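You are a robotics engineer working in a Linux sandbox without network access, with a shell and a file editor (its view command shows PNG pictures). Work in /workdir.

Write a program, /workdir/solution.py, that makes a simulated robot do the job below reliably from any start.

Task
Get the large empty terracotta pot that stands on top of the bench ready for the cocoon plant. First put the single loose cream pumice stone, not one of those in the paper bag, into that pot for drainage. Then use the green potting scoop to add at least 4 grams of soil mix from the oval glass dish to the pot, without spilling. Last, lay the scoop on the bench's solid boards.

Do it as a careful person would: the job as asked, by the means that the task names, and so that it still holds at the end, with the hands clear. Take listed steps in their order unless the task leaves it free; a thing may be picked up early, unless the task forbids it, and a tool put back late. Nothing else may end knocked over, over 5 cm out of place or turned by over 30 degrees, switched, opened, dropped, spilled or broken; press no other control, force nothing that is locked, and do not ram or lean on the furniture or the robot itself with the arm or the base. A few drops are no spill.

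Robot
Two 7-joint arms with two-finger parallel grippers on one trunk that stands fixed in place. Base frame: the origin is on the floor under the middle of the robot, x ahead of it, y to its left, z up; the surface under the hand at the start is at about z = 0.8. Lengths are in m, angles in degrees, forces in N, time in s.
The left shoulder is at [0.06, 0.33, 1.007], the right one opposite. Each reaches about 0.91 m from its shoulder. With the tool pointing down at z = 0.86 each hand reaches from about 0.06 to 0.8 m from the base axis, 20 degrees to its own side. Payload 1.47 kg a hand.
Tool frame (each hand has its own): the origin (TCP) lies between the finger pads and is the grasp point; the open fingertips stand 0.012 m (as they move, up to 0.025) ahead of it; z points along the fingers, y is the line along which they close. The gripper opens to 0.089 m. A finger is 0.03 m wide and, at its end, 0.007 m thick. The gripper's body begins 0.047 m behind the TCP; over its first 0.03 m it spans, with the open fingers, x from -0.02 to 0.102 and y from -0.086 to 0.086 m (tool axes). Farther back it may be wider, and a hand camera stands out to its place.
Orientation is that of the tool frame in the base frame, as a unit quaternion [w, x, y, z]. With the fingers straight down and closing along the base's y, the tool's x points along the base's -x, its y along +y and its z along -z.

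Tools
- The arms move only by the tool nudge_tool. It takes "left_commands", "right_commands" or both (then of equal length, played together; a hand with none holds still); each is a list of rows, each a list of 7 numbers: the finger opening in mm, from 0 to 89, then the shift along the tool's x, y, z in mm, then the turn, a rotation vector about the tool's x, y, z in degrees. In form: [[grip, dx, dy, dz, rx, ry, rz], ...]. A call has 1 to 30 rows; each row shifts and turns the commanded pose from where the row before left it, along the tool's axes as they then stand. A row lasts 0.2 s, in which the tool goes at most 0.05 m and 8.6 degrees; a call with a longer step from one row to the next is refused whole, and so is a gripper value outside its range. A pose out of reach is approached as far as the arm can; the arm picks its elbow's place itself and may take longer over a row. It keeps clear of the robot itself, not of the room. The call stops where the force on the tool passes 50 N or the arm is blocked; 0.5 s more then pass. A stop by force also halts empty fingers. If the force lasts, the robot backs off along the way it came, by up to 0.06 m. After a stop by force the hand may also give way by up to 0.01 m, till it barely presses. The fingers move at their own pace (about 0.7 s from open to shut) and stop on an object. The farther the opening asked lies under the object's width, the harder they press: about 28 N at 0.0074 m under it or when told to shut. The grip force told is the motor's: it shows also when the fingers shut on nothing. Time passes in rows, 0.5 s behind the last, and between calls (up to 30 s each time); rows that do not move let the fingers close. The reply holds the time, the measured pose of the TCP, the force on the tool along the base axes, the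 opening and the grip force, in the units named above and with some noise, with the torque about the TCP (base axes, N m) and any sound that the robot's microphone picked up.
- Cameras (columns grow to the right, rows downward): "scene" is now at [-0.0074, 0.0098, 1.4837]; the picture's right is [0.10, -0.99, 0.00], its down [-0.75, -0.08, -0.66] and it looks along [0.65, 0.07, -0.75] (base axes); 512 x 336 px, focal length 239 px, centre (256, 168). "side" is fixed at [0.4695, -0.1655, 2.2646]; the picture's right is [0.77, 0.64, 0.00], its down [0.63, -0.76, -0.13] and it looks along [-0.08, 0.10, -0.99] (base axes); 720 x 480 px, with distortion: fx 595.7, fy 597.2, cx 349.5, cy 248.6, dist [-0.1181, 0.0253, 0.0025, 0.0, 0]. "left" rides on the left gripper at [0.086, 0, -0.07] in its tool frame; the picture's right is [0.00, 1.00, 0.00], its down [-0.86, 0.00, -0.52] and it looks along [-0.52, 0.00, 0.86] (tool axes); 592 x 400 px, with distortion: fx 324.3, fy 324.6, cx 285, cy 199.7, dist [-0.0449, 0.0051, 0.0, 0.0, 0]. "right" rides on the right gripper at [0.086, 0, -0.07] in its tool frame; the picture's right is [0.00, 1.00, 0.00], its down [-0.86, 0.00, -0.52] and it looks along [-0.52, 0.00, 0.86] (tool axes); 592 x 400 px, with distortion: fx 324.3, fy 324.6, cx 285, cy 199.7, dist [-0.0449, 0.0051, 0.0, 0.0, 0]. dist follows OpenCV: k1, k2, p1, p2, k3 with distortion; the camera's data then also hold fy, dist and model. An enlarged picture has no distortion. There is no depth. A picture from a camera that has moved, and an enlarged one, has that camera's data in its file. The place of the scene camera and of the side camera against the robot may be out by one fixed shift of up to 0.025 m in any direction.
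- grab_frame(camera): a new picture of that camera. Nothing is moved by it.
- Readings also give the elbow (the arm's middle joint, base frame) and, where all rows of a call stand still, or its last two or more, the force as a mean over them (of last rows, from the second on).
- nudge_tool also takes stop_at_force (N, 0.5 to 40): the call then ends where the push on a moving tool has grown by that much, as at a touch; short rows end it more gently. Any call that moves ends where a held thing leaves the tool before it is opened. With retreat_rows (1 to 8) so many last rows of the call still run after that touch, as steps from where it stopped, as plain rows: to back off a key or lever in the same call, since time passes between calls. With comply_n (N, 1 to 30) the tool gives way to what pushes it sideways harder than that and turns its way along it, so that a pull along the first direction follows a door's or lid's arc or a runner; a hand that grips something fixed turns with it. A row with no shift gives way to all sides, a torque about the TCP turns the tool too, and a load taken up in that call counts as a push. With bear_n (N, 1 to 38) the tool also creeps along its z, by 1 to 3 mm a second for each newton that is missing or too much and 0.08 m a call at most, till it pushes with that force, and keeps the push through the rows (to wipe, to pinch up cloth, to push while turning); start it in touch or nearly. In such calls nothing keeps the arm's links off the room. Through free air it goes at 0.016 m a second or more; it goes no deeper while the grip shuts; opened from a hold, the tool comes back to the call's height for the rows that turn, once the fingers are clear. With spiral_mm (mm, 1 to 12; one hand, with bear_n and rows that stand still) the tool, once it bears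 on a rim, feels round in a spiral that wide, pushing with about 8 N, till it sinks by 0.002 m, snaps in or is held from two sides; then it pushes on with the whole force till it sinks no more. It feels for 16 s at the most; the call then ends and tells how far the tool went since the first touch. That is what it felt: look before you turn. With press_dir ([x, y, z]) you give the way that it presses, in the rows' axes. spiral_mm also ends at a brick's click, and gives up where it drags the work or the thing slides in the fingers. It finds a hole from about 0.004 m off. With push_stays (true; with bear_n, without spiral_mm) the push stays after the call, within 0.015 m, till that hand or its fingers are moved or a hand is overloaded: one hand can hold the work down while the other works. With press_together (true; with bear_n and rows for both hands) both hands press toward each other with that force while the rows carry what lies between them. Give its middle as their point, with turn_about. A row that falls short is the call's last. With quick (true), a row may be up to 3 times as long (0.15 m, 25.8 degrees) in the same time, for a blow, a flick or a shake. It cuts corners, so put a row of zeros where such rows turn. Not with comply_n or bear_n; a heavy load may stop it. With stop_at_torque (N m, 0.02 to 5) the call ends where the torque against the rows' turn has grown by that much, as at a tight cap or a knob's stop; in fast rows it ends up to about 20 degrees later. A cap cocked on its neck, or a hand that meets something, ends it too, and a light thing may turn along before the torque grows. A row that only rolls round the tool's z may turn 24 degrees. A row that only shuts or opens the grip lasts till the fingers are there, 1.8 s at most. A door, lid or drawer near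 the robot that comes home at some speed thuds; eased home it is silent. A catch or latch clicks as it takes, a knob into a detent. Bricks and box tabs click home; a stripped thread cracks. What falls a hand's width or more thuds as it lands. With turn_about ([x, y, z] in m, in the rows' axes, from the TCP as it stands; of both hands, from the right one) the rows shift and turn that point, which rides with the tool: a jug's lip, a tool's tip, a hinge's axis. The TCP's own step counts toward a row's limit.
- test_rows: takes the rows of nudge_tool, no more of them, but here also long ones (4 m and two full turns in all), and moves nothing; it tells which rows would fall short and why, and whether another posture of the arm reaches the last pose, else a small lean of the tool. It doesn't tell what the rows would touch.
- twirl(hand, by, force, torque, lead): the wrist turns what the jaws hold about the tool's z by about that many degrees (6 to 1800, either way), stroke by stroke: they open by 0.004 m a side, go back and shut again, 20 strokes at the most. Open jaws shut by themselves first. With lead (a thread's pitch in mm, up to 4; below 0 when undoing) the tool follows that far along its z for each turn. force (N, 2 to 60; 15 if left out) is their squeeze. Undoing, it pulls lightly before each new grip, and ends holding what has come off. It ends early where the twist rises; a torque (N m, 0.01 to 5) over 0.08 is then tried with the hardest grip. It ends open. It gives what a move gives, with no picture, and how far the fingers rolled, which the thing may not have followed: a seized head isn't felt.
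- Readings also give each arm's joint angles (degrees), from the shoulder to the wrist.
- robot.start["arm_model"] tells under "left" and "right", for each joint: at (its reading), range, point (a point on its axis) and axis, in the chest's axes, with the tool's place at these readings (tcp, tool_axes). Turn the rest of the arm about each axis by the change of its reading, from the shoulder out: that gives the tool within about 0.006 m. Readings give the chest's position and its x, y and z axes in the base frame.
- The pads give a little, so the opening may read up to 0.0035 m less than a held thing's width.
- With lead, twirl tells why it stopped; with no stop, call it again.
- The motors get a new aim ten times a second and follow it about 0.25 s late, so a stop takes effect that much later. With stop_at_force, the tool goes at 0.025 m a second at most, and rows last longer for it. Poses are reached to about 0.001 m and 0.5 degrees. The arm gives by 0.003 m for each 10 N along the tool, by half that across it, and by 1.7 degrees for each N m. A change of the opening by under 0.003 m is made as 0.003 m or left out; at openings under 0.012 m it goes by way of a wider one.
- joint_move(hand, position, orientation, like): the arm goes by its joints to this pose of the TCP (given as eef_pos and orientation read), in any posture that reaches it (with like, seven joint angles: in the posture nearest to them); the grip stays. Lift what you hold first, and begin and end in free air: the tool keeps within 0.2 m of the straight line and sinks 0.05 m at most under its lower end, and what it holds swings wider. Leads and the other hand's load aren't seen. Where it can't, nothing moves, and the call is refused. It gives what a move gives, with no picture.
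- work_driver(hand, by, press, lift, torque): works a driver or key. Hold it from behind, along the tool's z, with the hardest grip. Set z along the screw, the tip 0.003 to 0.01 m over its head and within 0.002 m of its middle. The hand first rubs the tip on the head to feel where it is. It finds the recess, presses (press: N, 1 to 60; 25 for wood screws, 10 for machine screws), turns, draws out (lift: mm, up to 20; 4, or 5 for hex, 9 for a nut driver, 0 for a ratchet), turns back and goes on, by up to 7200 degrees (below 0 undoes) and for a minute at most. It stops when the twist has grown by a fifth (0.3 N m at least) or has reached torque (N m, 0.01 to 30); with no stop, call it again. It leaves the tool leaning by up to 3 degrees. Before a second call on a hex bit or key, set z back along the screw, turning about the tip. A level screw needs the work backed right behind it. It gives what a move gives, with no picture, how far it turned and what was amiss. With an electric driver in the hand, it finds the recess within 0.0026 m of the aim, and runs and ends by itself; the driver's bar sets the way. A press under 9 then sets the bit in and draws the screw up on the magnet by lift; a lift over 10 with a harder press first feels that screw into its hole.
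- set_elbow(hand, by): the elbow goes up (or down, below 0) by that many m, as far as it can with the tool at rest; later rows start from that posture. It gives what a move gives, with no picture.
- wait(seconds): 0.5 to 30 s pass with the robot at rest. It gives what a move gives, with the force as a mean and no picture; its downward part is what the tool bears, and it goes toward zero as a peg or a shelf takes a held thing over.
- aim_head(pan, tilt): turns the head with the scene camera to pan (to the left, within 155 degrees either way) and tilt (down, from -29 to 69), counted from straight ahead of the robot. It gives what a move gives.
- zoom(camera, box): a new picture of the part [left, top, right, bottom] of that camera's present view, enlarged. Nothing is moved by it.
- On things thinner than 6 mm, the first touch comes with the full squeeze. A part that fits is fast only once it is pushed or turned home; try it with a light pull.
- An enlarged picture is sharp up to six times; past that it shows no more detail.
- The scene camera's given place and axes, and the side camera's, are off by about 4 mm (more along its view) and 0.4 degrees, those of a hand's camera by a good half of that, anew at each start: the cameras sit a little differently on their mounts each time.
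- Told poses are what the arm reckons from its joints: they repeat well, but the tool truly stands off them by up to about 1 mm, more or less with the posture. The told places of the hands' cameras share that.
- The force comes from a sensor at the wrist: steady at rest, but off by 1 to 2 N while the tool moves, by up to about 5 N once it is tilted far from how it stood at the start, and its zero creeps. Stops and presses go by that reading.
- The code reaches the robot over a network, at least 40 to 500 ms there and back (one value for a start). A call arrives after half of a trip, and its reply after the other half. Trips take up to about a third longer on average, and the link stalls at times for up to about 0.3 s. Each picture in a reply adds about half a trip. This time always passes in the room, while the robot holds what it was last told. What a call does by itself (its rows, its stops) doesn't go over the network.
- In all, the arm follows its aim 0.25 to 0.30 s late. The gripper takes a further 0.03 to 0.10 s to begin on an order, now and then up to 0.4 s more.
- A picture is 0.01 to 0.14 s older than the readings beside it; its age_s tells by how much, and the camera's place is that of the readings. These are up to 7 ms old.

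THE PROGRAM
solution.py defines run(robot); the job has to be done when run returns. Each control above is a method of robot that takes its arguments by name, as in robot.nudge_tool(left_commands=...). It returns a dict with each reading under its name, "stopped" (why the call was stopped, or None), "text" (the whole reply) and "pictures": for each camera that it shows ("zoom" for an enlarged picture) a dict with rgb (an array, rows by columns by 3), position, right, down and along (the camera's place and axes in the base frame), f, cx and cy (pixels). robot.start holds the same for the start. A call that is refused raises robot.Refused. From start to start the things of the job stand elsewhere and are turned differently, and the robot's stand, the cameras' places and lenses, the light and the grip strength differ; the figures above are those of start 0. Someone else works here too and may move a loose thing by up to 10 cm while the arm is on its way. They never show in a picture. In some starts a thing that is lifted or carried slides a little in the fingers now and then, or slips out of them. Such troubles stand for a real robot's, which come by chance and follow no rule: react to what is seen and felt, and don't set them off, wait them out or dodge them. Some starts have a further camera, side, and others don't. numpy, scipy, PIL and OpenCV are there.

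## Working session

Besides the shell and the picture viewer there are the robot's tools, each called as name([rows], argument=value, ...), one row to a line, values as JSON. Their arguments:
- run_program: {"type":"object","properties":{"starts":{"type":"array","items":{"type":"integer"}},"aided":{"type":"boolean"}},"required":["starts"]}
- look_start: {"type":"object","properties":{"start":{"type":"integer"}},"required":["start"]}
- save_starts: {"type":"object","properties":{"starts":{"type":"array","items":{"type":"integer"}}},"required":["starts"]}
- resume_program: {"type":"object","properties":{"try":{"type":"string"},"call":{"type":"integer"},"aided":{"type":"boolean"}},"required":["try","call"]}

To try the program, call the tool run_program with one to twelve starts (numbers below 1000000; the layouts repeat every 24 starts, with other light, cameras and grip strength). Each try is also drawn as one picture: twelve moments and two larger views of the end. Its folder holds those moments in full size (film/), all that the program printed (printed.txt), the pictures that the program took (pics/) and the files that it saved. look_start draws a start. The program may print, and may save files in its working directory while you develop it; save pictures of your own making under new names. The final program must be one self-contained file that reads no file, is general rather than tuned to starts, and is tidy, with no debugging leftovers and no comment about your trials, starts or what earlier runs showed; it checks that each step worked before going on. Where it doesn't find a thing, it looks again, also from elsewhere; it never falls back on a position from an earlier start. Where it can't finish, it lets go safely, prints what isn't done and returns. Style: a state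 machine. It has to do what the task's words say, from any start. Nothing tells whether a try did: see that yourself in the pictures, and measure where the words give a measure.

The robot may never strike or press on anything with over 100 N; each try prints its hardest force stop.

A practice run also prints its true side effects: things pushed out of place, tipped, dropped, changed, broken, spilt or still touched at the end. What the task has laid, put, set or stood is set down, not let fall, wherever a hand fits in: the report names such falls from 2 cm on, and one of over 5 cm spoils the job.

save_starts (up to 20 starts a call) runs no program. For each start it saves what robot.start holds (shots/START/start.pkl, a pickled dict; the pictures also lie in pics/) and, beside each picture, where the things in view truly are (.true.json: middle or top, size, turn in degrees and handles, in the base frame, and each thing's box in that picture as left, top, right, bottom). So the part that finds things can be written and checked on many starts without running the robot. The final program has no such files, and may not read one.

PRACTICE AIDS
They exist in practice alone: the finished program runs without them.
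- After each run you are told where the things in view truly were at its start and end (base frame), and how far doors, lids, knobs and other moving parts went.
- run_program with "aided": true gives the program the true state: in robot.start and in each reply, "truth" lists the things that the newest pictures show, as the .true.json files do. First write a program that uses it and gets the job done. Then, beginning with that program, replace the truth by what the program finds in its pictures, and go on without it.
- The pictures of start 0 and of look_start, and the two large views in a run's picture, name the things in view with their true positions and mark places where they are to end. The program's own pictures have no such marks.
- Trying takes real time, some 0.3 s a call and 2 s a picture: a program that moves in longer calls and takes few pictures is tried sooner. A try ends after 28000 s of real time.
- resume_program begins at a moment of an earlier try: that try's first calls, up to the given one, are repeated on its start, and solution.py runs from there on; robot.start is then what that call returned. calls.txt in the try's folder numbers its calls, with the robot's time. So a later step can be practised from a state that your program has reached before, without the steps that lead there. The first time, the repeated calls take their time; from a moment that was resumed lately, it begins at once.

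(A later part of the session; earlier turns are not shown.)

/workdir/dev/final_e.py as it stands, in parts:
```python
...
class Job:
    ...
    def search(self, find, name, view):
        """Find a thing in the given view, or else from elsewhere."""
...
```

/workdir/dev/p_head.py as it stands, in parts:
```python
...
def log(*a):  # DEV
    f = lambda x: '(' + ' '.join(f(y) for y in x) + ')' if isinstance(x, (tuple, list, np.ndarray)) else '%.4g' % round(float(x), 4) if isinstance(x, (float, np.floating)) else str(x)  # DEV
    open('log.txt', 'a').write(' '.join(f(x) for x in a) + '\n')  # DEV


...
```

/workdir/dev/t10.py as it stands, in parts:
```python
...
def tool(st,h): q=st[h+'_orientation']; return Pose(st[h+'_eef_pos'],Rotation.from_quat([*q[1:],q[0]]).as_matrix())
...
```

run_program(starts=[432,433,434,435,436,437,438,439,440,441,442,443])

```text
start 432: the program ran to its end; ended at 144 s after 91 calls; force stops 0; side effects: none; picture: runs/051_start432/film.png
truly, at the start (base frame, m): pumice stone middle [0.36, 0.382, 0.811], turned -6.0 degrees; large terracotta pot middle [0.388, -0.229, 0.849], turned -116.0 degrees; green potting scoop middle [0.402, -0.37, 0.804], turned 9.0 degrees; oval glass dish middle [0.39, 0.1, 0.826], turned -90.0 degrees; potting bench top [0.46, 0.05, 0.8], turned -90.0 degrees; cocoon plant leaf middle [0.528, -0.027, 0.805], turned 40.0 degrees; cocoon plant leaf middle [0.583, 0.041, 0.805], turned -70.0 degrees; cocoon plant leaf middle [0.572, -0.103, 0.805], turned -140.0 degrees; tool drawer middle [0.416, 0.05, 0.705], slid to 0.0 (shut 0.0, open 0.32); shrivelled leaf middle [0.543, -0.182, 0.803], turned -55.0 degrees; sprung prong of the tweezer spoon middle [0.565, 0.261,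 0.805], turned to -0.0 degrees (shut 0.0, open 15.0); tweezer spoon middle [0.581, 0.285, 0.805], turned 70.0 degrees
truly, at the end (base frame, m): pumice stone middle [0.388, -0.229, 0.818], turned -83.0 degrees; large terracotta pot middle [0.389, -0.229, 0.849], turned -116.0 degrees; green potting scoop middle [0.419, -0.413, 0.804], turned 61.0 degrees; oval glass dish middle [0.39, 0.1, 0.826], turned -90.0 degrees; potting bench top [0.46, 0.05, 0.8], turned -90.0 degrees; lid middle [0.6, 0.605, 0.894], turned -90.0 degrees; pebble cup middle [0.575, -0.495, 0.838], turned -90.0 degrees; fertiliser jar middle [0.6, 0.605, 0.849], turned -90.0 degrees; cream glazed pot middle [0.575, -0.335, 0.858], turned -90.0 degrees; fertiliser saucer middle [0.625, 0.44, 0.809], turned -90.0 degrees; kitchen scale tare button middle [0.509, 0.74, 0.819], slid to -0.0 (shut 0.0, open 0.002); tweezer spoon middle [0.581, 0.285, 0.805], turned 70.0 degrees; moisture meter middle [0.675, -0.668, 0.813], turned -90.0 degrees; pot saucer middle [0.575, -0.71, 0.81], turned -90.0 degrees; sprung prong of the tweezer spoon middle [0.565, 0.261, 0.805], turned to -0.0 degrees (shut 0.0, open 15.0)
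truly, parts that move: tool drawer slides from 0 (shut) to 320 (open) mm: 0 at the start, 0 to 0 on the way, 0 at the end; sprung prong of the tweezer spoon turns from 0 (shut) to 15 (open) degrees: -0 at the start, -0 to -0 on the way, -0 at the end; kitchen scale tare button slides from 0 (shut) to 2 (open) mm: -0 at the start, -0 to -0 on the way, -0 at the end; label drawer slides from 0 (shut) to 320 (open) mm: 0 at the start, 0 to 0 on the way, 0 at the end; cloth drawer slides from 0 (shut) to 320 (open) mm: 0 at the start, 0 to 0 on the way, 0 at the end
Done: the stone and the soil mix are in the pot, and the scoop lies on the bench.

start 433: the program ran to its end; ended at 189 s after 101 calls; force stops 0; side effects: none; picture: runs/051_start433/film.png
truly, at the start (base frame, m): pumice stone middle [0.357, 0.313, 0.811], turned -39.0 degrees; large terracotta pot middle [0.408, -0.222, 0.849], turned 143.0 degrees; green potting scoop middle [0.343, -0.392, 0.804], turned -148.0 degrees; oval glass dish middle [0.361, 0.105, 0.826], turned -88.0 degrees; potting bench top [0.46, 0.05, 0.8], turned -90.0 degrees; cocoon plant leaf middle [0.528, -0.028, 0.805], turned 40.0 degrees; cocoon plant leaf middle [0.583, 0.041, 0.805], turned -70.0 degrees; cocoon plant leaf middle [0.572, -0.103, 0.805], turned -140.0 degrees; cream glazed pot middle [0.575, -0.335, 0.858], turned -90.0 degrees; shrivelled leaf middle [0.543, -0.182, 0.803], turned -55.0 degrees; sprung prong of the tweezer spoon middle [0.565, 0.261, 0.805], turned to -0.0 degrees (shut 0.0, open 15.0); tool drawer middle [0.416, 0.05, 0.705], slid to 0.0 (shut 0.0, open 0.32); pebble cup middle [0.575, -0.495, 0.838], turned -90.0 degrees; tweezer spoon middle [0.581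, 0.285, 0.805], turned 70.0 degrees
truly, at the end (base frame, m): pumice stone middle [0.412, -0.223, 0.817], turned -134.0 degrees; large terracotta pot middle [0.408, -0.222, 0.849], turned 143.0 degrees; green potting scoop middle [0.346, -0.416, 0.804], turned 60.0 degrees; oval glass dish middle [0.361, 0.105, 0.826], turned -88.0 degrees; potting bench top [0.46, 0.05, 0.8], turned -90.0 degrees; lid middle [0.6, 0.605, 0.894], turned -90.0 degrees; pebble cup middle [0.575, -0.495, 0.838], turned -90.0 degrees; fertiliser jar middle [0.6, 0.605, 0.849], turned -90.0 degrees; cream glazed pot middle [0.575, -0.335, 0.858], turned -90.0 degrees; fertiliser saucer middle [0.625, 0.44, 0.809], turned -90.0 degrees; kitchen scale tare button middle [0.509, 0.74, 0.819], slid to -0.0 (shut 0.0, open 0.002); moisture meter middle [0.675, -0.668, 0.813], turned -90.0 degrees; pot saucer middle [0.575, -0.71, 0.81], turned -90.0 degrees; tweezer spoon middle [0.581, 0.285, 0.805], turned 70.0 degrees; sprung prong of the tweezer spoon middle [0.565, 0.261, 0.805], turned to -0.0 degrees (shut 0.0, open 15.0)
truly, parts that move: sprung prong of the tweezer spoon turns from 0 (shut) to 15 (open) degrees: -0 at the start, -0 to -0 on the way, -0 at the end; tool drawer slides from 0 (shut) to 320 (open) mm: 0 at the start, 0 to 0 on the way, 0 at the end; cloth drawer slides from 0 (shut) to 320 (open) mm: 0 at the start, 0 to 0 on the way, 0 at the end; kitchen scale tare button slides from 0 (shut) to 2 (open) mm: -0 at the start, -0 to -0 on the way, -0 at the end; label drawer slides from 0 (shut) to 320 (open) mm: 0 at the start, 0 to 0 on the way, 0 at the end
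Done: the stone and the soil mix are in the pot, and the scoop lies on the bench.

start 434: the program ran to its end; ended at 196 s after 100 calls; force stops 0; side effects: none; picture: runs/051_start434/film.png
truly, at the start (base frame, m): pumice stone middle [0.346, 0.275, 0.811], turned -63.0 degrees; large terracotta pot middle [0.45, -0.2, 0.849], turned -90.0 degrees; green potting scoop middle [0.341, -0.435, 0.804], turned -72.0 degrees; oval glass dish middle [0.44, 0.05, 0.826], turned -90.0 degrees; potting bench top [0.51, 0.0, 0.8], turned -90.0 degrees; cream glazed pot middle [0.625, -0.385, 0.858], turned -90.0 degrees; cocoon plant leaf middle [0.578, -0.078, 0.805], turned 40.0 degrees; shrivelled leaf middle [0.593, -0.232, 0.803], turned -55.0 degrees
truly, at the end (base frame, m): pumice stone middle [0.431, -0.222, 0.815], turned -7.0 degrees; large terracotta pot middle [0.45, -0.2, 0.849], turned -90.0 degrees; green potting scoop middle [0.382, -0.434, 0.804], turned 60.0 degrees; oval glass dish middle [0.44, 0.05, 0.826], turned -90.0 degrees; potting bench top [0.51, 0.0, 0.8], turned -90.0 degrees; lid middle [0.65, 0.555, 0.894], turned -90.0 degrees; pebble cup middle [0.625, -0.545, 0.838], turned -90.0 degrees; cream glazed pot middle [0.625, -0.385, 0.858], turned -90.0 degrees; fertiliser jar middle [0.65, 0.555, 0.849], turned -90.0 degrees; kitchen scale tare button middle [0.559, 0.69, 0.819], slid to -0.0 (shut 0.0, open 0.002); fertiliser saucer middle [0.675, 0.39, 0.809], turned -90.0 degrees
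truly, parts that move: kitchen scale tare button slides from 0 (shut) to 2 (open) mm: -0 at the start, -0 to -0 on the way, -0 at the end; tool drawer slides from 0 (shut) to 320 (open) mm: 0 at the start, 0 to 0 on the way, 0 at the end; sprung prong of the tweezer spoon turns from 0 (shut) to 15 (open) degrees: -0 at the start, -0 to -0 on the way, -0 at the end; label drawer slides from 0 (shut) to 320 (open) mm: 0 at the start, 0 to 0 on the way, 0 at the end; cloth drawer slides from 0 (shut) to 320 (open) mm: 0 at the start, 0 to 0 on the way, 0 at the end
Done: the stone and the soil mix are in the pot, and the scoop lies on the bench.

start 435: the program ran to its end; ended at 147 s after 90 calls; force stops 0; side effects: none; picture: runs/051_start435/film.png
truly, at the start (base frame, m): pumice stone middle [0.517, 0.529, 0.811], turned -99.0 degrees; large terracotta pot middle [0.371, -0.214, 0.849], turned 37.0 degrees; green potting scoop middle [0.425, -0.437, 0.804], turned 32.0 degrees; oval glass dish middle [0.44, 0.1, 0.826], turned -90.0 degrees; potting bench top [0.51, 0.05, 0.8], turned -90.0 degrees; shrivelled leaf middle [0.593, -0.182, 0.803], turned -55.0 degrees; cream glazed pot middle [0.625, -0.335, 0.858], turned -90.0 degrees
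truly, at the end (base frame, m): pumice stone middle [0.379, -0.209, 0.815], turned 23.0 degrees; large terracotta pot middle [0.371, -0.214, 0.849], turned 37.0 degrees; green potting scoop middle [0.426, -0.437, 0.804], turned 61.0 degrees; oval glass dish middle [0.44, 0.1, 0.826], turned -90.0 degrees; potting bench top [0.51, 0.05, 0.8], turned -90.0 degrees; lid middle [0.65, 0.605, 0.894], turned -90.0 degrees; pebble cup middle [0.625, -0.495, 0.838], turned -90.0 degrees; fertiliser jar middle [0.65, 0.605, 0.849], turned -90.0 degrees; cream glazed pot middle [0.625, -0.335, 0.858], turned -90.0 degrees; fertiliser saucer middle [0.675, 0.44, 0.809], turned -90.0 degrees; kitchen scale tare button middle [0.559, 0.74, 0.819], slid to -0.0 (shut 0.0, open 0.002)
truly, parts that move: kitchen scale tare button slides from 0 (shut) to 2 (open) mm: -0 at the start, -0 to -0 on the way, -0 at the end; label drawer slides from 0 (shut) to 320 (open) mm: 0 at the start, 0 to 0 on the way, 0 at the end; sprung prong of the tweezer spoon turns from 0 (shut) to 15 (open) degrees: -0 at the start, -0 to -0 on the way, -0 at the end; tool drawer slides from 0 (shut) to 320 (open) mm: 0 at the start, 0 to 0 on the way, 0 at the end; cloth drawer slides from 0 (shut) to 320 (open) mm: 0 at the start, 0 to 0 on the way, 0 at the end
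Done: the stone and the soil mix are in the pot, and the scoop lies on the bench.

start 436: the program ran to its end; ended at 157 s after 90 calls; force stops 0; side effects: none; picture: runs/051_start436/film.png
truly, at the start (base frame, m): pumice stone middle [0.514, 0.363, 0.811], turned 177.0 degrees; large terracotta pot middle [0.418, -0.123, 0.849], turned -176.0 degrees; green potting scoop middle [0.348, -0.296, 0.804], turned 154.0 degrees; oval glass dish middle [0.398, 0.137, 0.826], turned -90.0 degrees; potting bench top [0.51, 0.05, 0.8], turned -90.0 degrees; shrivelled leaf middle [0.593, -0.182, 0.803], turned -55.0 degrees; cocoon plant leaf middle [0.578, -0.028, 0.805], turned 40.0 degrees; cocoon plant leaf middle [0.622, -0.103, 0.805], turned -140.0 degrees; cream glazed pot middle [0.625, -0.335, 0.858], turned -90.0 degrees; sprung prong of the tweezer spoon middle [0.615, 0.261, 0.805], turned to -0.0 degrees (shut 0.0, open 15.0)
truly, at the end (base frame, m): pumice stone middle [0.436, -0.097, 0.815], turned 154.0 degrees; large terracotta pot middle [0.418, -0.123, 0.849], turned -176.0 degrees; green potting scoop middle [0.383, -0.354, 0.804], turned 61.0 degrees; oval glass dish middle [0.398, 0.137, 0.826], turned -90.0 degrees; potting bench top [0.51, 0.05, 0.8], turned -90.0 degrees; lid middle [0.65, 0.605, 0.894], turned -90.0 degrees; pebble cup middle [0.625, -0.495, 0.838], turned -90.0 degrees; fertiliser jar middle [0.65, 0.605, 0.849], turned -90.0 degrees; cream glazed pot middle [0.625, -0.335, 0.858], turned -90.0 degrees; fertiliser saucer middle [0.675, 0.44, 0.809], turned -90.0 degrees; kitchen scale tare button middle [0.559, 0.74, 0.819], slid to -0.0 (shut 0.0, open 0.002)
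truly, parts that move: sprung prong of the tweezer spoon turns from 0 (shut) to 15 (open) degrees: -0 at the start, -0 to -0 on the way, -0 at the end; kitchen scale tare button slides from 0 (shut) to 2 (open) mm: -0 at the start, -0 to -0 on the way, -0 at the end; tool drawer slides from 0 (shut) to 320 (open) mm: 0 at the start, 0 to 0 on the way, 0 at the end; label drawer slides from 0 (shut) to 320 (open) mm: 0 at the start, 0 to 0 on the way, 0 at the end; cloth drawer slides from 0 (shut) to 320 (open) mm: 0 at the start, 0 to 0 on the way, 0 at the end
Done: the stone and the soil mix are in the pot, and the scoop lies on the bench.

start 437: the program ran to its end; ended at 143 s after 90 calls; force stops 0; side effects: none; picture: runs/051_start437/film.png
truly, at the start (base frame, m): pumice stone middle [0.286, 0.346, 0.811], turned 179.0 degrees; large terracotta pot middle [0.359, -0.159, 0.849], turned 82.0 degrees; green potting scoop middle [0.329, -0.382, 0.804], turned 8.0 degrees; oval glass dish middle [0.324, 0.122, 0.826], turned -104.0 degrees; potting bench top [0.46, 0.05, 0.8], turned -90.0 degrees; cocoon plant leaf middle [0.528, -0.028, 0.805], turned 40.0 degrees; cocoon plant leaf middle [0.583, 0.041, 0.805], turned -70.0 degrees; shrivelled leaf middle [0.543, -0.182, 0.803], turned -55.0 degrees; sprung prong of the tweezer spoon middle [0.565, 0.261, 0.805], turned to -0.0 degrees (shut 0.0, open 15.0); cream glazed pot middle [0.575, -0.335, 0.858], turned -90.0 degrees; cocoon plant leaf middle [0.572, -0.103, 0.805], turned -140.0 degrees; tool drawer middle [0.416, 0.05, 0.705], slid to 0.0 (shut 0.0, open 0.32); tweezer spoon middle [0.581, 0.285, 0.805], turned 70.0 degrees
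truly, at the end (base frame, m): pumice stone middle [0.379, -0.154, 0.819], turned 62.0 degrees; large terracotta pot middle [0.359, -0.159, 0.849], turned 82.0 degrees; green potting scoop middle [0.345, -0.444, 0.804], turned 60.0 degrees; oval glass dish middle [0.324, 0.122, 0.826], turned -104.0 degrees; potting bench top [0.46, 0.05, 0.8], turned -90.0 degrees; lid middle [0.6, 0.605, 0.894], turned -90.0 degrees; pebble cup middle [0.575, -0.495, 0.838], turned -90.0 degrees; fertiliser jar middle [0.6, 0.605, 0.849], turned -90.0 degrees; cream glazed pot middle [0.575, -0.335, 0.858], turned -90.0 degrees; fertiliser saucer middle [0.625, 0.44, 0.809], turned -90.0 degrees; kitchen scale tare button middle [0.509, 0.74, 0.819], slid to -0.0 (shut 0.0, open 0.002); moisture meter middle [0.675, -0.668, 0.813], turned -90.0 degrees; tweezer spoon middle [0.581, 0.285, 0.805], turned 70.0 degrees; pot saucer middle [0.575, -0.71, 0.81], turned -90.0 degrees; sprung prong of the tweezer spoon middle [0.565, 0.261, 0.805], turned to -0.0 degrees (shut 0.0, open 15.0)
truly, parts that move: sprung prong of the tweezer spoon turns from 0 (shut) to 15 (open) degrees: -0 at the start, -0 to -0 on the way, -0 at the end; tool drawer slides from 0 (shut) to 320 (open) mm: 0 at the start, 0 to 0 on the way, 0 at the end; kitchen scale tare button slides from 0 (shut) to 2 (open) mm: -0 at the start, -0 to -0 on the way, -0 at the end; label drawer slides from 0 (shut) to 320 (open) mm: 0 at the start, 0 to 0 on the way, 0 at the end; cloth drawer slides from 0 (shut) to 320 (open) mm: 0 at the start, 0 to 0 on the way, 0 at the end
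Done: the stone and the soil mix are in the pot, and the scoop lies on the bench.

start 438: the program ran to its end; ended at 251 s after 182 calls; force stops 0; side effects: big spoon on the floor; picture: runs/051_start438/film.png
truly, at the start (base frame, m): pumice stone middle [0.468, 0.358, 0.811], turned 89.0 degrees; large terracotta pot middle [0.471, -0.194, 0.849], turned -80.0 degrees; green potting scoop middle [0.395, -0.336, 0.804], turned -19.0 degrees; oval glass dish middle [0.369, 0.105, 0.826], turned -80.0 degrees; potting bench top [0.51, 0.05, 0.8], turned -90.0 degrees; cocoon plant leaf middle [0.578, -0.028, 0.805], turned 40.0 degrees
truly, at the end (base frame, m): pumice stone middle [0.483, -0.19, 0.818], turned 93.0 degrees; large terracotta pot middle [0.471, -0.194, 0.849], turned -80.0 degrees; green potting scoop middle [-0.132, -0.206, 0.038], turned 15.0 degrees; oval glass dish middle [0.369, 0.105, 0.826], turned -80.0 degrees; potting bench top [0.51, 0.05, 0.8], turned -90.0 degrees; lid middle [0.65, 0.605, 0.894], turned -90.0 degrees; pebble cup middle [0.625, -0.495, 0.838], turned -90.0 degrees; fertiliser jar middle [0.65, 0.605, 0.849], turned -90.0 degrees; cream glazed pot middle [0.625, -0.335, 0.858], turned -90.0 degrees; fertiliser saucer middle [0.675, 0.44, 0.809], turned -90.0 degrees; kitchen scale tare button middle [0.559, 0.74, 0.819], slid to -0.0 (shut 0.0, open 0.002)
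truly, parts that move: kitchen scale tare button slides from 0 (shut) to 2 (open) mm: -0 at the start, -0 to -0 on the way, -0 at the end; sprung prong of the tweezer spoon turns from 0 (shut) to 15 (open) degrees: -0 at the start, -0 to -0 on the way, -0 at the end; label drawer slides from 0 (shut) to 320 (open) mm: 0 at the start, 0 to 0 on the way, 0 at the end; tool drawer slides from 0 (shut) to 320 (open) mm: 0 at the start, 0 to 0 on the way, 0 at the end; cloth drawer slides from 0 (shut) to 320 (open) mm: 0 at the start, 0 to 0 on the way, -0 at the end
pick_scoop: the right hand lost what it held
fetch_scoop: the scoop is not to be seen
fetch_scoop: the scoop is not to be seen
fetch_scoop: the scoop is not to be seen
fetch_scoop: the scoop is not to be seen
fetch_scoop: the scoop is not to be seen
fetch_scoop: the scoop is not to be seen
fetch_scoop: the scoop is not to be seen
Not done: the pot is not seen to hold 4 g of soil mix; the scoop has not been laid on the boards.

start 439: the program ran to its end; ended at 149 s after 90 calls; force stops 0; side effects: none; picture: runs/051_start439/film.png
truly, at the start (base frame, m): pumice stone middle [0.337, 0.402, 0.811], turned -177.0 degrees; large terracotta pot middle [0.387, -0.175, 0.849], turned 113.0 degrees; green potting scoop middle [0.453, -0.374, 0.804], turned 50.0 degrees; oval glass dish middle [0.44, 0.15, 0.826], turned -90.0 degrees; potting bench top [0.51, 0.1, 0.8], turned -90.0 degrees; cream glazed pot middle [0.625, -0.285, 0.858], turned -90.0 degrees; shrivelled leaf middle [0.593, -0.132, 0.803], turned -55.0 degrees; cocoon plant leaf middle [0.578, 0.022, 0.805], turned 40.0 degrees
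truly, at the end (base frame, m): pumice stone middle [0.413, -0.167, 0.815], turned 168.0 degrees; large terracotta pot middle [0.387, -0.175, 0.849], turned 113.0 degrees; green potting scoop middle [0.453, -0.404, 0.804], turned 30.0 degrees; oval glass dish middle [0.44, 0.15, 0.826], turned -90.0 degrees; potting bench top [0.51, 0.1, 0.8], turned -90.0 degrees; lid middle [0.65, 0.655, 0.894], turned -90.0 degrees; pebble cup middle [0.625, -0.445, 0.838], turned -90.0 degrees; fertiliser jar middle [0.65, 0.655, 0.849], turned -90.0 degrees; cream glazed pot middle [0.625, -0.285, 0.858], turned -90.0 degrees; fertiliser saucer middle [0.675, 0.49, 0.809], turned -90.0 degrees; pot saucer middle [0.625, -0.66, 0.81], turned -90.0 degrees; tweezer spoon middle [0.631, 0.335, 0.805], turned 70.0 degrees; sprung prong of the tweezer spoon middle [0.615, 0.311, 0.805], turned to -0.0 degrees (shut 0.0, open 15.0)
truly, parts that move: sprung prong of the tweezer spoon turns from 0 (shut) to 15 (open) degrees: -0 at the start, -0 to -0 on the way, -0 at the end; label drawer slides from 0 (shut) to 320 (open) mm: 0 at the start, 0 to 0 on the way, 0 at the end; tool drawer slides from 0 (shut) to 320 (open) mm: 0 at the start, 0 to 0 on the way, 0 at the end; kitchen scale tare button slides from 0 (shut) to 2 (open) mm: -0 at the start, -0 to -0 on the way, -0 at the end; cloth drawer slides from 0 (shut) to 320 (open) mm: 0 at the start, 0 to 0 on the way, 0 at the end
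Done: the stone and the soil mix are in the pot, and the scoop lies on the bench.

start 440: the program ran to its end; ended at 219 s after 129 calls; force stops 0; side effects: none; picture: runs/051_start440/film.png
truly, at the start (base frame, m): pumice stone middle [0.534, 0.436, 0.811], turned 17.0 degrees; large terracotta pot middle [0.4, -0.15, 0.849], turned -90.0 degrees; green potting scoop middle [0.4, -0.41, 0.804], turned -135.0 degrees; oval glass dish middle [0.368, 0.12, 0.826], turned 86.0 degrees; potting bench top [0.46, 0.05, 0.8], turned -90.0 degrees; cream glazed pot middle [0.575, -0.335, 0.858], turned -90.0 degrees; shrivelled leaf middle [0.543, -0.182, 0.803], turned -55.0 degrees; cocoon plant leaf middle [0.572, -0.103, 0.805], turned -140.0 degrees; cocoon plant leaf middle [0.528, -0.028, 0.805], turned 40.0 degrees
truly, at the end (base frame, m): pumice stone middle [0.397, -0.161, 0.818], turned -90.0 degrees; large terracotta pot middle [0.4, -0.15, 0.849], turned -90.0 degrees; green potting scoop middle [0.403, -0.407, 0.804], turned 60.0 degrees; oval glass dish middle [0.368, 0.12, 0.826], turned 86.0 degrees; potting bench top [0.46, 0.05, 0.8], turned -90.0 degrees; lid middle [0.6, 0.605, 0.894], turned -90.0 degrees; pebble cup middle [0.575, -0.495, 0.838], turned -90.0 degrees; fertiliser jar middle [0.6, 0.605, 0.849], turned -90.0 degrees; cream glazed pot middle [0.575, -0.335, 0.858], turned -90.0 degrees; fertiliser saucer middle [0.625, 0.44, 0.809], turned -90.0 degrees; kitchen scale tare button middle [0.509, 0.74, 0.819], slid to -0.0 (shut 0.0, open 0.002); moisture meter middle [0.675, -0.668, 0.813], turned -90.0 degrees; tweezer spoon middle [0.581, 0.285, 0.805], turned 70.0 degrees; pot saucer middle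 [0.575, -0.71, 0.81], turned -90.0 degrees; sprung prong of the tweezer spoon middle [0.565, 0.261, 0.805], turned to -0.0 degrees (shut 0.0, open 15.0)
truly, parts that move: kitchen scale tare button slides from 0 (shut) to 2 (open) mm: -0 at the start, -0 to -0 on the way, -0 at the end; sprung prong of the tweezer spoon turns from 0 (shut) to 15 (open) degrees: -0 at the start, -0 to -0 on the way, -0 at the end; tool drawer slides from 0 (shut) to 320 (open) mm: 0 at the start, 0 to 0 on the way, 0 at the end; label drawer slides from 0 (shut) to 320 (open) mm: 0 at the start, 0 to 0 on the way, 0 at the end; cloth drawer slides from 0 (shut) to 320 (open) mm: 0 at the start, 0 to 0 on the way, 0 at the end
pick_scoop: the right hand lost what it held
Done: the stone and the soil mix are in the pot, and the scoop lies on the bench.

start 441: the program ran to its end; ended at 165 s after 90 calls; force stops 0; side effects: none; picture: runs/051_start441/film.png
truly, at the start (base frame, m): pumice stone middle [0.534, 0.181, 0.811], turned 48.0 degrees; large terracotta pot middle [0.339, -0.145, 0.849], turned 70.0 degrees; green potting scoop middle [0.318, -0.29, 0.804], turned -179.0 degrees; oval glass dish middle [0.319, 0.122, 0.826], turned 97.0 degrees; potting bench top [0.46, 0.05, 0.8], turned -90.0 degrees; cocoon plant leaf middle [0.528, -0.028, 0.805], turned 40.0 degrees; cream glazed pot middle [0.575, -0.335, 0.858], turned -90.0 degrees; cocoon plant leaf middle [0.583, 0.041, 0.805], turned -70.0 degrees; shrivelled leaf middle [0.543, -0.182, 0.803], turned -55.0 degrees; cocoon plant leaf middle [0.572, -0.103, 0.805], turned -140.0 degrees; tool drawer middle [0.416, 0.05, 0.705], slid to 0.0 (shut 0.0, open 0.32); sprung prong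 of the tweezer spoon middle [0.565, 0.261, 0.805], turned to -0.0 degrees (shut 0.0, open 15.0); pebble cup middle [0.575, -0.495, 0.838], turned -90.0 degrees; tweezer spoon middle [0.581, 0.285, 0.805], turned 70.0 degrees
truly, at the end (base frame, m): pumice stone middle [0.354, -0.175, 0.816], turned -78.0 degrees; large terracotta pot middle [0.339, -0.145, 0.849], turned 70.0 degrees; green potting scoop middle [0.353, -0.33, 0.804], turned 60.0 degrees; oval glass dish middle [0.319, 0.122, 0.826], turned 97.0 degrees; potting bench top [0.46, 0.05, 0.8], turned -90.0 degrees; lid middle [0.6, 0.605, 0.894], turned -90.0 degrees; pebble cup middle [0.575, -0.495, 0.838], turned -90.0 degrees; fertiliser jar middle [0.6, 0.605, 0.849], turned -90.0 degrees; cream glazed pot middle [0.575, -0.335, 0.858], turned -90.0 degrees; fertiliser saucer middle [0.625, 0.44, 0.809], turned -90.0 degrees; kitchen scale tare button middle [0.509, 0.74, 0.819], slid to -0.0 (shut 0.0, open 0.002); moisture meter middle [0.675, -0.668, 0.813], turned -90.0 degrees; tweezer spoon middle [0.581, 0.285, 0.805], turned 70.0 degrees; pot saucer middle [0.575, -0.71, 0.81], turned -90.0 degrees; sprung prong of the tweezer spoon middle [0.565, 0.261, 0.805], turned to -0.0 degrees (shut 0.0, open 15.0)
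truly, parts that move: tool drawer slides from 0 (shut) to 320 (open) mm: 0 at the start, 0 to 0 on the way, 0 at the end; sprung prong of the tweezer spoon turns from 0 (shut) to 15 (open) degrees: -0 at the start, -0 to -0 on the way, -0 at the end; kitchen scale tare button slides from 0 (shut) to 2 (open) mm: -0 at the start, -0 to -0 on the way, -0 at the end; cloth drawer slides from 0 (shut) to 320 (open) mm: 0 at the start, 0 to 0 on the way, 0 at the end
Done: the stone and the soil mix are in the pot, and the scoop lies on the bench.

start 442: the program ran to its end; ended at 155 s after 91 calls; force stops 0; side effects: none; picture: runs/051_start442/film.png
truly, at the start (base frame, m): pumice stone middle [0.52, 0.449, 0.811], turned -158.0 degrees; large terracotta pot middle [0.423, -0.209, 0.849], turned 23.0 degrees; green potting scoop middle [0.332, -0.459, 0.804], turned -97.0 degrees; oval glass dish middle [0.39, 0.05, 0.826], turned -90.0 degrees; potting bench top [0.46, 0.0, 0.8], turned -90.0 degrees; cocoon plant leaf middle [0.583, -0.009, 0.805], turned -70.0 degrees; sprung prong of the tweezer spoon middle [0.565, 0.211, 0.805], turned to -0.0 degrees (shut 0.0, open 15.0); cocoon plant leaf middle [0.528, -0.078, 0.805], turned 40.0 degrees; tweezer spoon middle [0.581, 0.235, 0.805], turned 70.0 degrees; cocoon plant leaf middle [0.572, -0.153, 0.805], turned -140.0 degrees; tool drawer middle [0.416, 0.0, 0.705], slid to 0.0 (shut 0.0, open 0.32); shrivelled leaf middle [0.543, -0.232, 0.803], turned -55.0 degrees
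truly, at the end (base frame, m): pumice stone middle [0.413, -0.18, 0.815], turned -155.0 degrees; large terracotta pot middle [0.423, -0.209, 0.849], turned 23.0 degrees; green potting scoop middle [0.332, -0.46, 0.804], turned 60.0 degrees; oval glass dish middle [0.39, 0.05, 0.826], turned -90.0 degrees; potting bench top [0.46, 0.0, 0.8], turned -90.0 degrees; lid middle [0.6, 0.555, 0.894], turned -90.0 degrees; pebble cup middle [0.575, -0.545, 0.838], turned -90.0 degrees; cream glazed pot middle [0.575, -0.385, 0.858], turned -90.0 degrees; fertiliser jar middle [0.6, 0.555, 0.849], turned -90.0 degrees; kitchen scale tare button middle [0.509, 0.69, 0.819], slid to -0.0 (shut 0.0, open 0.002); fertiliser saucer middle [0.625, 0.39, 0.809], turned -90.0 degrees; moisture meter middle [0.675, -0.718, 0.813], turned -90.0 degrees
truly, parts that move: sprung prong of the tweezer spoon turns from 0 (shut) to 15 (open) degrees: -0 at the start, -0 to -0 on the way, -0 at the end; tool drawer slides from 0 (shut) to 320 (open) mm: 0 at the start, 0 to 0 on the way, 0 at the end; kitchen scale tare button slides from 0 (shut) to 2 (open) mm: -0 at the start, -0 to -0 on the way, -0 at the end; label drawer slides from 0 (shut) to 320 (open) mm: 0 at the start, 0 to 0 on the way, 0 at the end; cloth drawer slides from 0 (shut) to 320 (open) mm: 0 at the start, 0 to 0 on the way, 0 at the end
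Done: the stone and the soil mix are in the pot, and the scoop lies on the bench.

start 443: the program ran to its end; ended at 142 s after 90 calls; force stops 0; side effects: none; picture: runs/051_start443/film.png
truly, at the start (base frame, m): pumice stone middle [0.512, 0.251, 0.811], turned -129.0 degrees; large terracotta pot middle [0.364, -0.155, 0.849], turned 37.0 degrees; green potting scoop middle [0.297, -0.418, 0.804], turned 106.0 degrees; oval glass dish middle [0.352, 0.081, 0.826], turned -180.0 degrees; potting bench top [0.46, 0.0, 0.8], turned -90.0 degrees; sprung prong of the tweezer spoon middle [0.565, 0.211, 0.805], turned to -0.0 degrees (shut 0.0, open 15.0); cocoon plant leaf middle [0.528, -0.078, 0.805], turned 40.0 degrees; cocoon plant leaf middle [0.583, -0.009, 0.805], turned -70.0 degrees
truly, at the end (base frame, m): pumice stone middle [0.377, -0.14, 0.819], turned 156.0 degrees; large terracotta pot middle [0.364, -0.155, 0.849], turned 37.0 degrees; green potting scoop middle [0.329, -0.449, 0.804], turned 61.0 degrees; oval glass dish middle [0.352, 0.081, 0.826], turned -180.0 degrees; potting bench top [0.46, 0.0, 0.8], turned -90.0 degrees; lid middle [0.6, 0.555, 0.894], turned -90.0 degrees; pebble cup middle [0.575, -0.545, 0.838], turned -90.0 degrees; cream glazed pot middle [0.575, -0.385, 0.858], turned -90.0 degrees; fertiliser jar middle [0.6, 0.555, 0.849], turned -90.0 degrees; kitchen scale tare button middle [0.509, 0.69, 0.819], slid to -0.0 (shut 0.0, open 0.002); fertiliser saucer middle [0.625, 0.39, 0.809], turned -90.0 degrees; moisture meter middle [0.675, -0.718, 0.813], turned -90.0 degrees
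truly, parts that move: sprung prong of the tweezer spoon turns from 0 (shut) to 15 (open) degrees: -0 at the start, -0 to -0 on the way, -0 at the end; kitchen scale tare button slides from 0 (shut) to 2 (open) mm: -0 at the start, -0 to -0 on the way, -0 at the end; tool drawer slides from 0 (shut) to 320 (open) mm: 0 at the start, 0 to 0 on the way, 0 at the end; label drawer slides from 0 (shut) to 320 (open) mm: 0 at the start, 0 to 0 on the way, 0 at the end; cloth drawer slides from 0 (shut) to 320 (open) mm: 0 at the start, 0 to 0 on the way, 0 at the end
Done: the stone and the soil mix are in the pot, and the scoop lies on the bench.
```

```bash
cd /workdir; R=runs/051_start438; sed -n 30,60p $R/calls.txt; ls $R/pics | grep png | head -30; ls $R/film; echo; sed -n 30,60p runs/051_start440/calls.txt;  ls runs/051_start440/pics | grep png; ls runs/051_start440/film
```

```text
30 46.3 s nudge_tool
31 47.2 s nudge_tool
32 48.5 s nudge_tool
33 49.9 s nudge_tool
34 52.3 s joint_move
35 53.1 s nudge_tool
36 53.2 s grab_frame
37 53.3 s grab_frame
38 54.2 s nudge_tool
39 56.0 s joint_move
40 56.1 s grab_frame
41 58.3 s nudge_tool
42 60.0 s joint_move
43 61.0 s nudge_tool
44 61.0 s grab_frame
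45 63.0 s nudge_tool
46 63.1 s grab_frame
47 64.4 s nudge_tool
48 67.2 s nudge_tool
49 68.0 s nudge_tool
50 69.2 s nudge_tool
51 70.4 s nudge_tool
52 72.4 s nudge_tool
53 73.8 s nudge_tool
54 75.0 s nudge_tool
55 77.5 s joint_move
56 77.5 s grab_frame
57 80.5 s nudge_tool
58 82.2 s joint_move
59 82.3 s grab_frame
60 84.6 s joint_move
000_left.png
000_right.png
000_scene.png
000_side.png
005_scene.png
007_right.png
009_scene.png
010_zoom.png
013_left.png
019_left.png
022_left.png
031_left.png
043_left.png
044_left.png
048_scene.png
052_right.png
055_right.png
067_scene.png
070_right.png
073_right.png
074_scene.png
077_left.png
080_left.png
084_right.png
086_right.png
089_scene.png
092_right.png
095_right.png
096_scene.png
099_left.png
00_0s.png
01_18s.png
02_44s.png
03_63s.png
04_85s.png
05_103s.png
06_111s.png
07_136s.png
08_168s.png
09_197s.png
10_228s.png
11_251s.png

30 47.7 s nudge_tool
31 48.6 s nudge_tool
32 49.9 s nudge_tool
33 51.3 s nudge_tool
34 53.2 s joint_move
35 54.1 s nudge_tool
36 54.3 s grab_frame
37 54.6 s grab_frame
38 55.7 s nudge_tool
39 57.6 s joint_move
40 57.8 s grab_frame
41 60.1 s nudge_tool
42 63.7 s joint_move
43 64.6 s nudge_tool
44 64.8 s grab_frame
45 67.0 s nudge_tool
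46 67.2 s grab_frame
47 68.7 s nudge_tool
48 71.5 s nudge_tool
49 72.4 s nudge_tool
50 73.8 s nudge_tool
51 75.1 s nudge_tool
52 77.3 s nudge_tool
53 78.8 s nudge_tool
54 80.2 s nudge_tool
55 84.0 s joint_move
56 84.2 s grab_frame
57 86.5 s nudge_tool
58 88.3 s joint_move
59 88.5 s grab_frame
60 89.9 s joint_move
000_left.png
000_right.png
000_scene.png
000_side.png
005_scene.png
007_right.png
009_scene.png
010_zoom.png
014_left.png
020_left.png
022_left.png
031_left.png
043_left.png
044_left.png
048_scene.png
053_right.png
055_right.png
069_scene.png
072_right.png
075_right.png
090_right.png
097_right.png
103_right.png
106_right.png
114_right.png
116_right.png
119_scene.png
124_right.png
128_right.png
131_right.png
132_right.png
136_right.png
141_right.png
148_right.png
154_left.png
155_left.png
00_0s.png
01_13s.png
02_30s.png
03_58s.png
04_69s.png
05_84s.png
06_96s.png
07_113s.png
08_134s.png
09_161s.png
10_195s.png
11_219s.png
```

View /workdir/runs/051_start438/film.png

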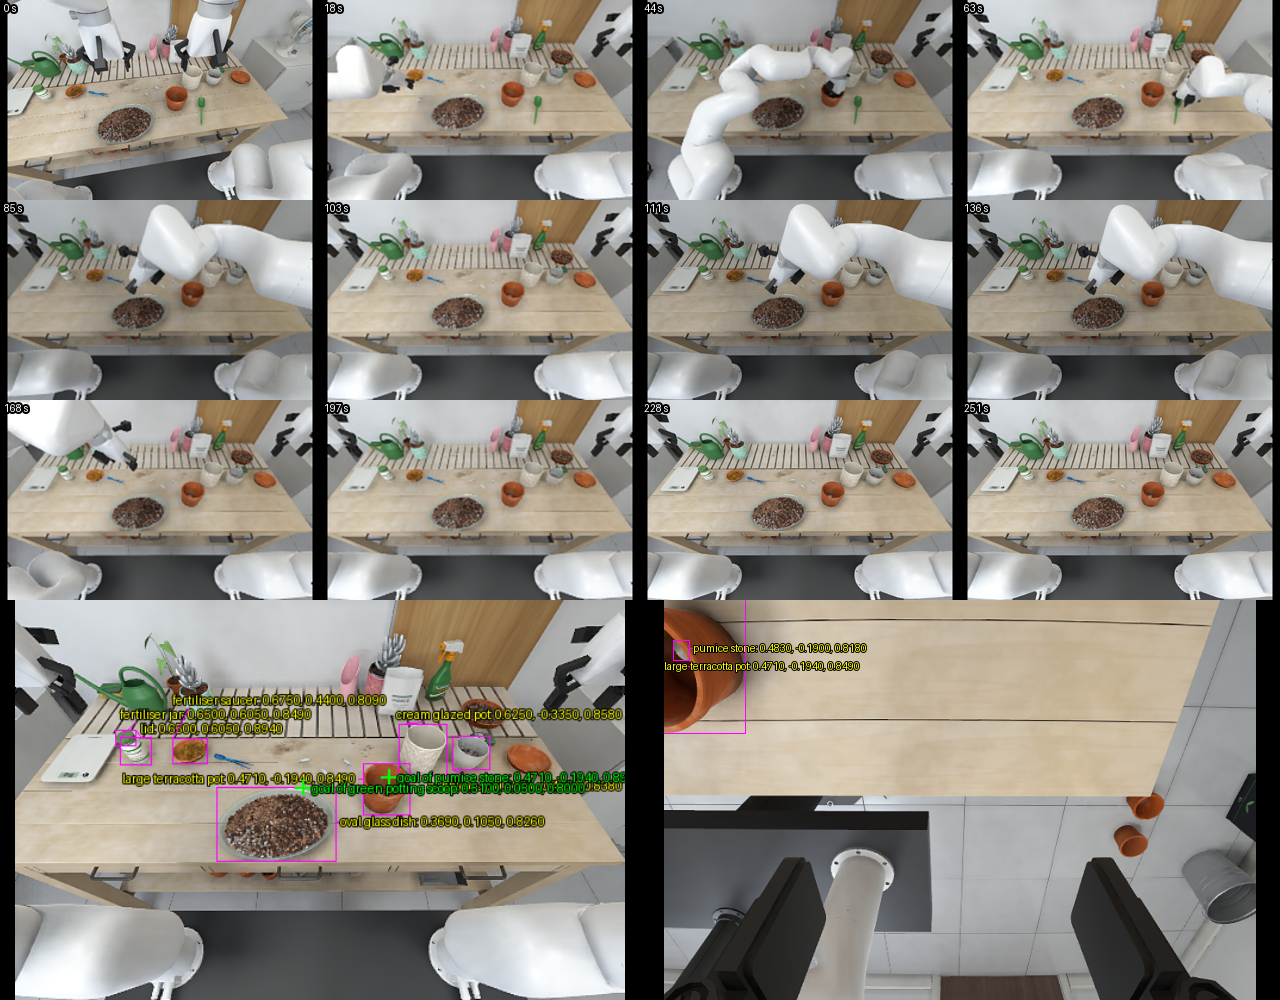

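```bash
cd /workdir; cat > /tmp/losses.py <<'E'
import re,glob,numpy as np
n=0
for f in sorted(glob.glob('runs/*/log.txt')):
    run=int(f.split('/')[1][:3])
    if run<25: continue
    n+=1
    L=open(f).read().split('\n'); state=None; at=None
    for i,l in enumerate(L):
        if l.startswith('=='): state=l.split()[1]
        m=re.match(r'scoop at \(([-\d.e]+) ([-\d.e]+) [\d.]+\) ([-\d.e]+)',l)
        if m: at=[float(x) for x in m.groups()]
        if l.startswith('!!') and 'right' in l and 'lost' in l or l.startswith('!!') and 'does not sit' in l:
            prev=[k for k in L[:i] if k.startswith('  nudge') or k.startswith('  joint')]
            p=re.search(r'\(([-\d.e ]+)\)',prev[-1])[1]; p0=re.search(r'\(([-\d.e ]+)\)',prev[-2])[1]
            nxt=next((k for k in L[i:] if k.startswith('scoop ') or k.startswith('== pick_scoop')),'')
            m=re.match(r'scoop [\d.]+ \(([-\d.e]+) ([-\d.e]+) [\d.]+\) ([-\d.e]+)',nxt)
            rel=''
            if m and state=='pick_scoop' and at:
                q=np.array([float(m[1]),float(m[2])]); h=np.radians(at[2]); tool=np.array([float(x) for x in p.split()])
                d=q-tool[:2]; rel='along %.3f across %.3f turn %.0f'%(d@[np.cos(h),np.sin(h)],d@[-np.sin(h),np.cos(h)],(float(m[3])-at[2]+180)%360-180)
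            print(f.split('/')[1],state,'from',p0,'to',p,'|',nxt[:44],'|',rel)
print(n)
E
python /tmp/losses.py
```

```text
025_start311 pick_scoop from 0.3358 -0.3731 0.85 to 0.3363 -0.3725 0.9871 | scoop 0.5843 (0.718 0.626 0.8112) 65 | along 0.865 across 0.628 turn 32
026_start172 pick_scoop from 0.3657 -0.3033 0.8512 to 0.3695 -0.3032 0.851 | scoop 0.8861 (0.358 -0.302 0.8112) 155 | along 0.011 across 0.004 turn 0
026_start192 pick_scoop from 0.3879 -0.3743 0.8498 to 0.4479 -0.3742 0.9026 | scoop 0.8865 (0.446 -0.378 0.8112) 10 | along -0.003 across -0.003 turn 0
026_start192 pick_scoop from 0.4222 -0.3766 0.8498 to 0.4411 -0.3765 0.9794 | scoop 0.9041 (0.412 -0.372 0.8112) 0 | along -0.027 across 0.011 turn -13
026_start194 pick_scoop from 0.3345 -0.4196 0.8507 to 0.4445 -0.4199 0.8662 | scoop 0.8957 (0.394 -0.438 0.8112) 290 | along 0.001 across -0.054 turn 2
026_start194 lay_scoop from 0.3696 -0.43 0.8617 to 0.3684 -0.4298 0.841 | scoop 0.9018 (0.374 -0.438 0.8112) 55 | 
027_start121 pick_scoop from 0.3559 -0.3823 0.8507 to 0.4158 -0.3826 0.9301 | scoop 0.859 (0.416 -0.382 0.8112) 220 | along -0.000 across -0.000 turn 8
027_start121 pick_scoop from 0.4249 -0.3736 0.8394 to 0.425 -0.3735 0.8396 | scoop 0.8597 (0.416 -0.382 0.8112) 220 | along 0.012 across 0.002 turn 6
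027_start192 recover from 0.4096 -0.2709 0.9969 to 0.4071 0.0389 0.9774 | scoop 0.8186 (0.444 0.004 0.8112) 120 | 
027_start309 pick_scoop from 0.2776 -0.4112 0.8507 to 0.4175 -0.4107 0.9013 | scoop 0.8822 (0.41 -0.41 0.8112) 60 | along -0.004 across 0.007 turn 3
027_start309 pick_scoop from 0.3993 -0.4231 0.8513 to 0.4194 -0.4234 0.9507 | scoop 0.8917 (0.426 -0.426 0.8112) 60 | along 0.001 across -0.007 turn -3
028_start318 pick_scoop from 0.3813 -0.328 0.8501 to 0.3807 -0.3284 0.9661 | scoop 0.8974 (0.368 -0.348 0.8112) 335 | along -0.006 across -0.023 turn -6
028_start319 pick_scoop from 0.4405 -0.3854 0.8505 to 0.4386 -0.3857 1.05 | scoop 0.8579 (0.32 -0.476 0.8112) 35 | along -0.145 across 0.033 turn -15
029_start329 fetch_scoop from 0.4577 -0.4293 0.8354 to 0.4539 -0.4284 0.8483 | scoop 0.9208 (0.452 -0.372 0.8112) 285 | 
029_start329 pick_scoop from 0.4444 -0.3541 0.8506 to 0.4446 -0.354 1.049 | scoop 0.8038 (0.464 -0.224 0.8112) 290 | along -0.123 across 0.046 turn 8
029_start329 dig from 0.4666 0.0254 1.05 to 0.4673 0.0258 1.021 | scoop 0.8234 (0.486 0.014 0.8112) 135 | 
033_start336 dig from 0.3881 -0.3722 0.983 to 0.4408 -0.0291 0.9773 | scoop 0.8057 (0.468 -0.052 0.8112) 95 | 
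033_start336 pour from 0.4239 -0.2797 0.9741 to 0.389 -0.2306 0.9755 | scoop 0.6774 (0.448 -0.328 0.8112) 115 | 
033_start343 pick_scoop from 0.4432 -0.3838 0.8312 to 0.4427 -0.3839 0.8505 | scoop 0.8915 (0.454 -0.374 0.8112) 45 | along 0.015 across -0.002 turn -5
033_start343 pick_scoop from 0.4407 -0.384 0.8307 to 0.4407 -0.3842 0.8512 | scoop 0.8607 (0.452 -0.378 0.8112) 50 | along 0.012 across -0.005 turn -0
033_start344 pick_scoop from 0.4108 -0.3983 0.851 to 0.4212 -0.3982 0.9696 | scoop 0.8912 (0.442 -0.38 0.8112) 230 | along -0.028 across 0.002 turn 5
033_start344 lay_scoop from 0.4152 -0.4038 0.86 to 0.4154 -0.4039 0.859 | scoop 0.8864 (0.42 -0.414 0.8112) 85 | 
035_start0 dig from 0.4199 -0.2797 0.978 to 0.4199 -0.2797 0.978 | scoop 0.637 (0.47 -0.29 0.8112) 140 | 
035_start12 pick_scoop from 0.451 -0.358 0.8307 to 0.451 -0.3577 0.8507 | scoop 0.8784 (0.454 -0.35 0.8112) 75 | along 0.008 across -0.002 turn -7
035_start12 dig from 0.3924 -0.0917 1.013 to 0.3924 -0.0917 1.013 | scoop 0.6509 (0.48 -0.154 0.8112) 140 | 
035_start14 dig from 0.4827 -0.1728 0.9506 to 0.4827 -0.1728 0.9505 | scoop 0.7812 (0.562 -0.196 0.8112) 120 | 
035_start18 dig from 0.486 -0.0626 0.9513 to 0.486 -0.0626 0.9513 | scoop 0.8458 (0.526 -0.092 0.8112) 100 | 
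035_start19 pick_scoop from 0.4214 -0.4451 0.8508 to 0.4513 -0.4454 0.9378 | scoop 0.8859 (0.456 -0.45 0.8112) 100 | along -0.006 across -0.003 turn -6
035_start19 dig from 0.3616 0.0876 0.9815 to 0.3616 0.0876 0.9815 | scoop 0.808 (0.404 0.09 0.8112) 115 | 
035_start4 dig from 0.298 -0.33 0.9033 to 0.298 -0.33 0.9033 | scoop 0.5735 (0.732 0.628 0.8112) 75 | 
040_start391 pick_scoop from 0.4428 -0.3843 0.8306 to 0.4426 -0.3845 0.8504 | scoop 0.9011 (0.454 -0.376 0.8112) 45 | along 0.014 across -0.003 turn -5
040_start391 pick_scoop from 0.4415 -0.3856 0.8506 to 0.4408 -0.3858 0.9577 | scoop 0.9016 (0.438 -0.394 0.8112) 45 | along -0.008 across -0.003 turn -4
041_start364 pick_scoop from 0.3551 -0.2995 0.8478 to 0.4067 -0.2996 0.935 | scoop 0.902 (0.422 -0.306 0.8112) 155 | along -0.017 across -0.001 turn 1
041_start364 lay_scoop from 0.35 -0.3586 0.97 to 0.3509 -0.3583 0.8769 | scoop 0.8555 (0.356 -0.372 0.8112) 90 | 
041_start394 pick_scoop from 0.3328 -0.4507 0.8483 to 0.422 -0.4515 0.9673 | scoop 0.9176 (0.43 -0.442 0.8112) 265 | along -0.010 across 0.007 turn 1
048_start361 recover from 0.3479 -0.3865 0.8671 to 0.3481 -0.3866 0.8505 | scoop 0.8743 (0.376 -0.374 0.8112) 215 | 
048_start389 pick_scoop from 0.3245 -0.3853 0.848 to 0.3841 -0.3854 0.9546 | scoop 0.8679 (0.362 -0.396 0.8112) 5 | along -0.023 across -0.007 turn -3
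048_start391 dig from 0.3921 -0.1795 0.9721 to 0.4798 0.0451 0.965 | scoop 0.8608 (0.61 -0.034 0.8112) 195 | 
048_start394 lay_scoop from 0.3284 -0.4721 0.9605 to 0.3291 -0.4734 0.8842 | scoop 0.8618 (0.324 -0.484 0.8112) 55 | 
158
```

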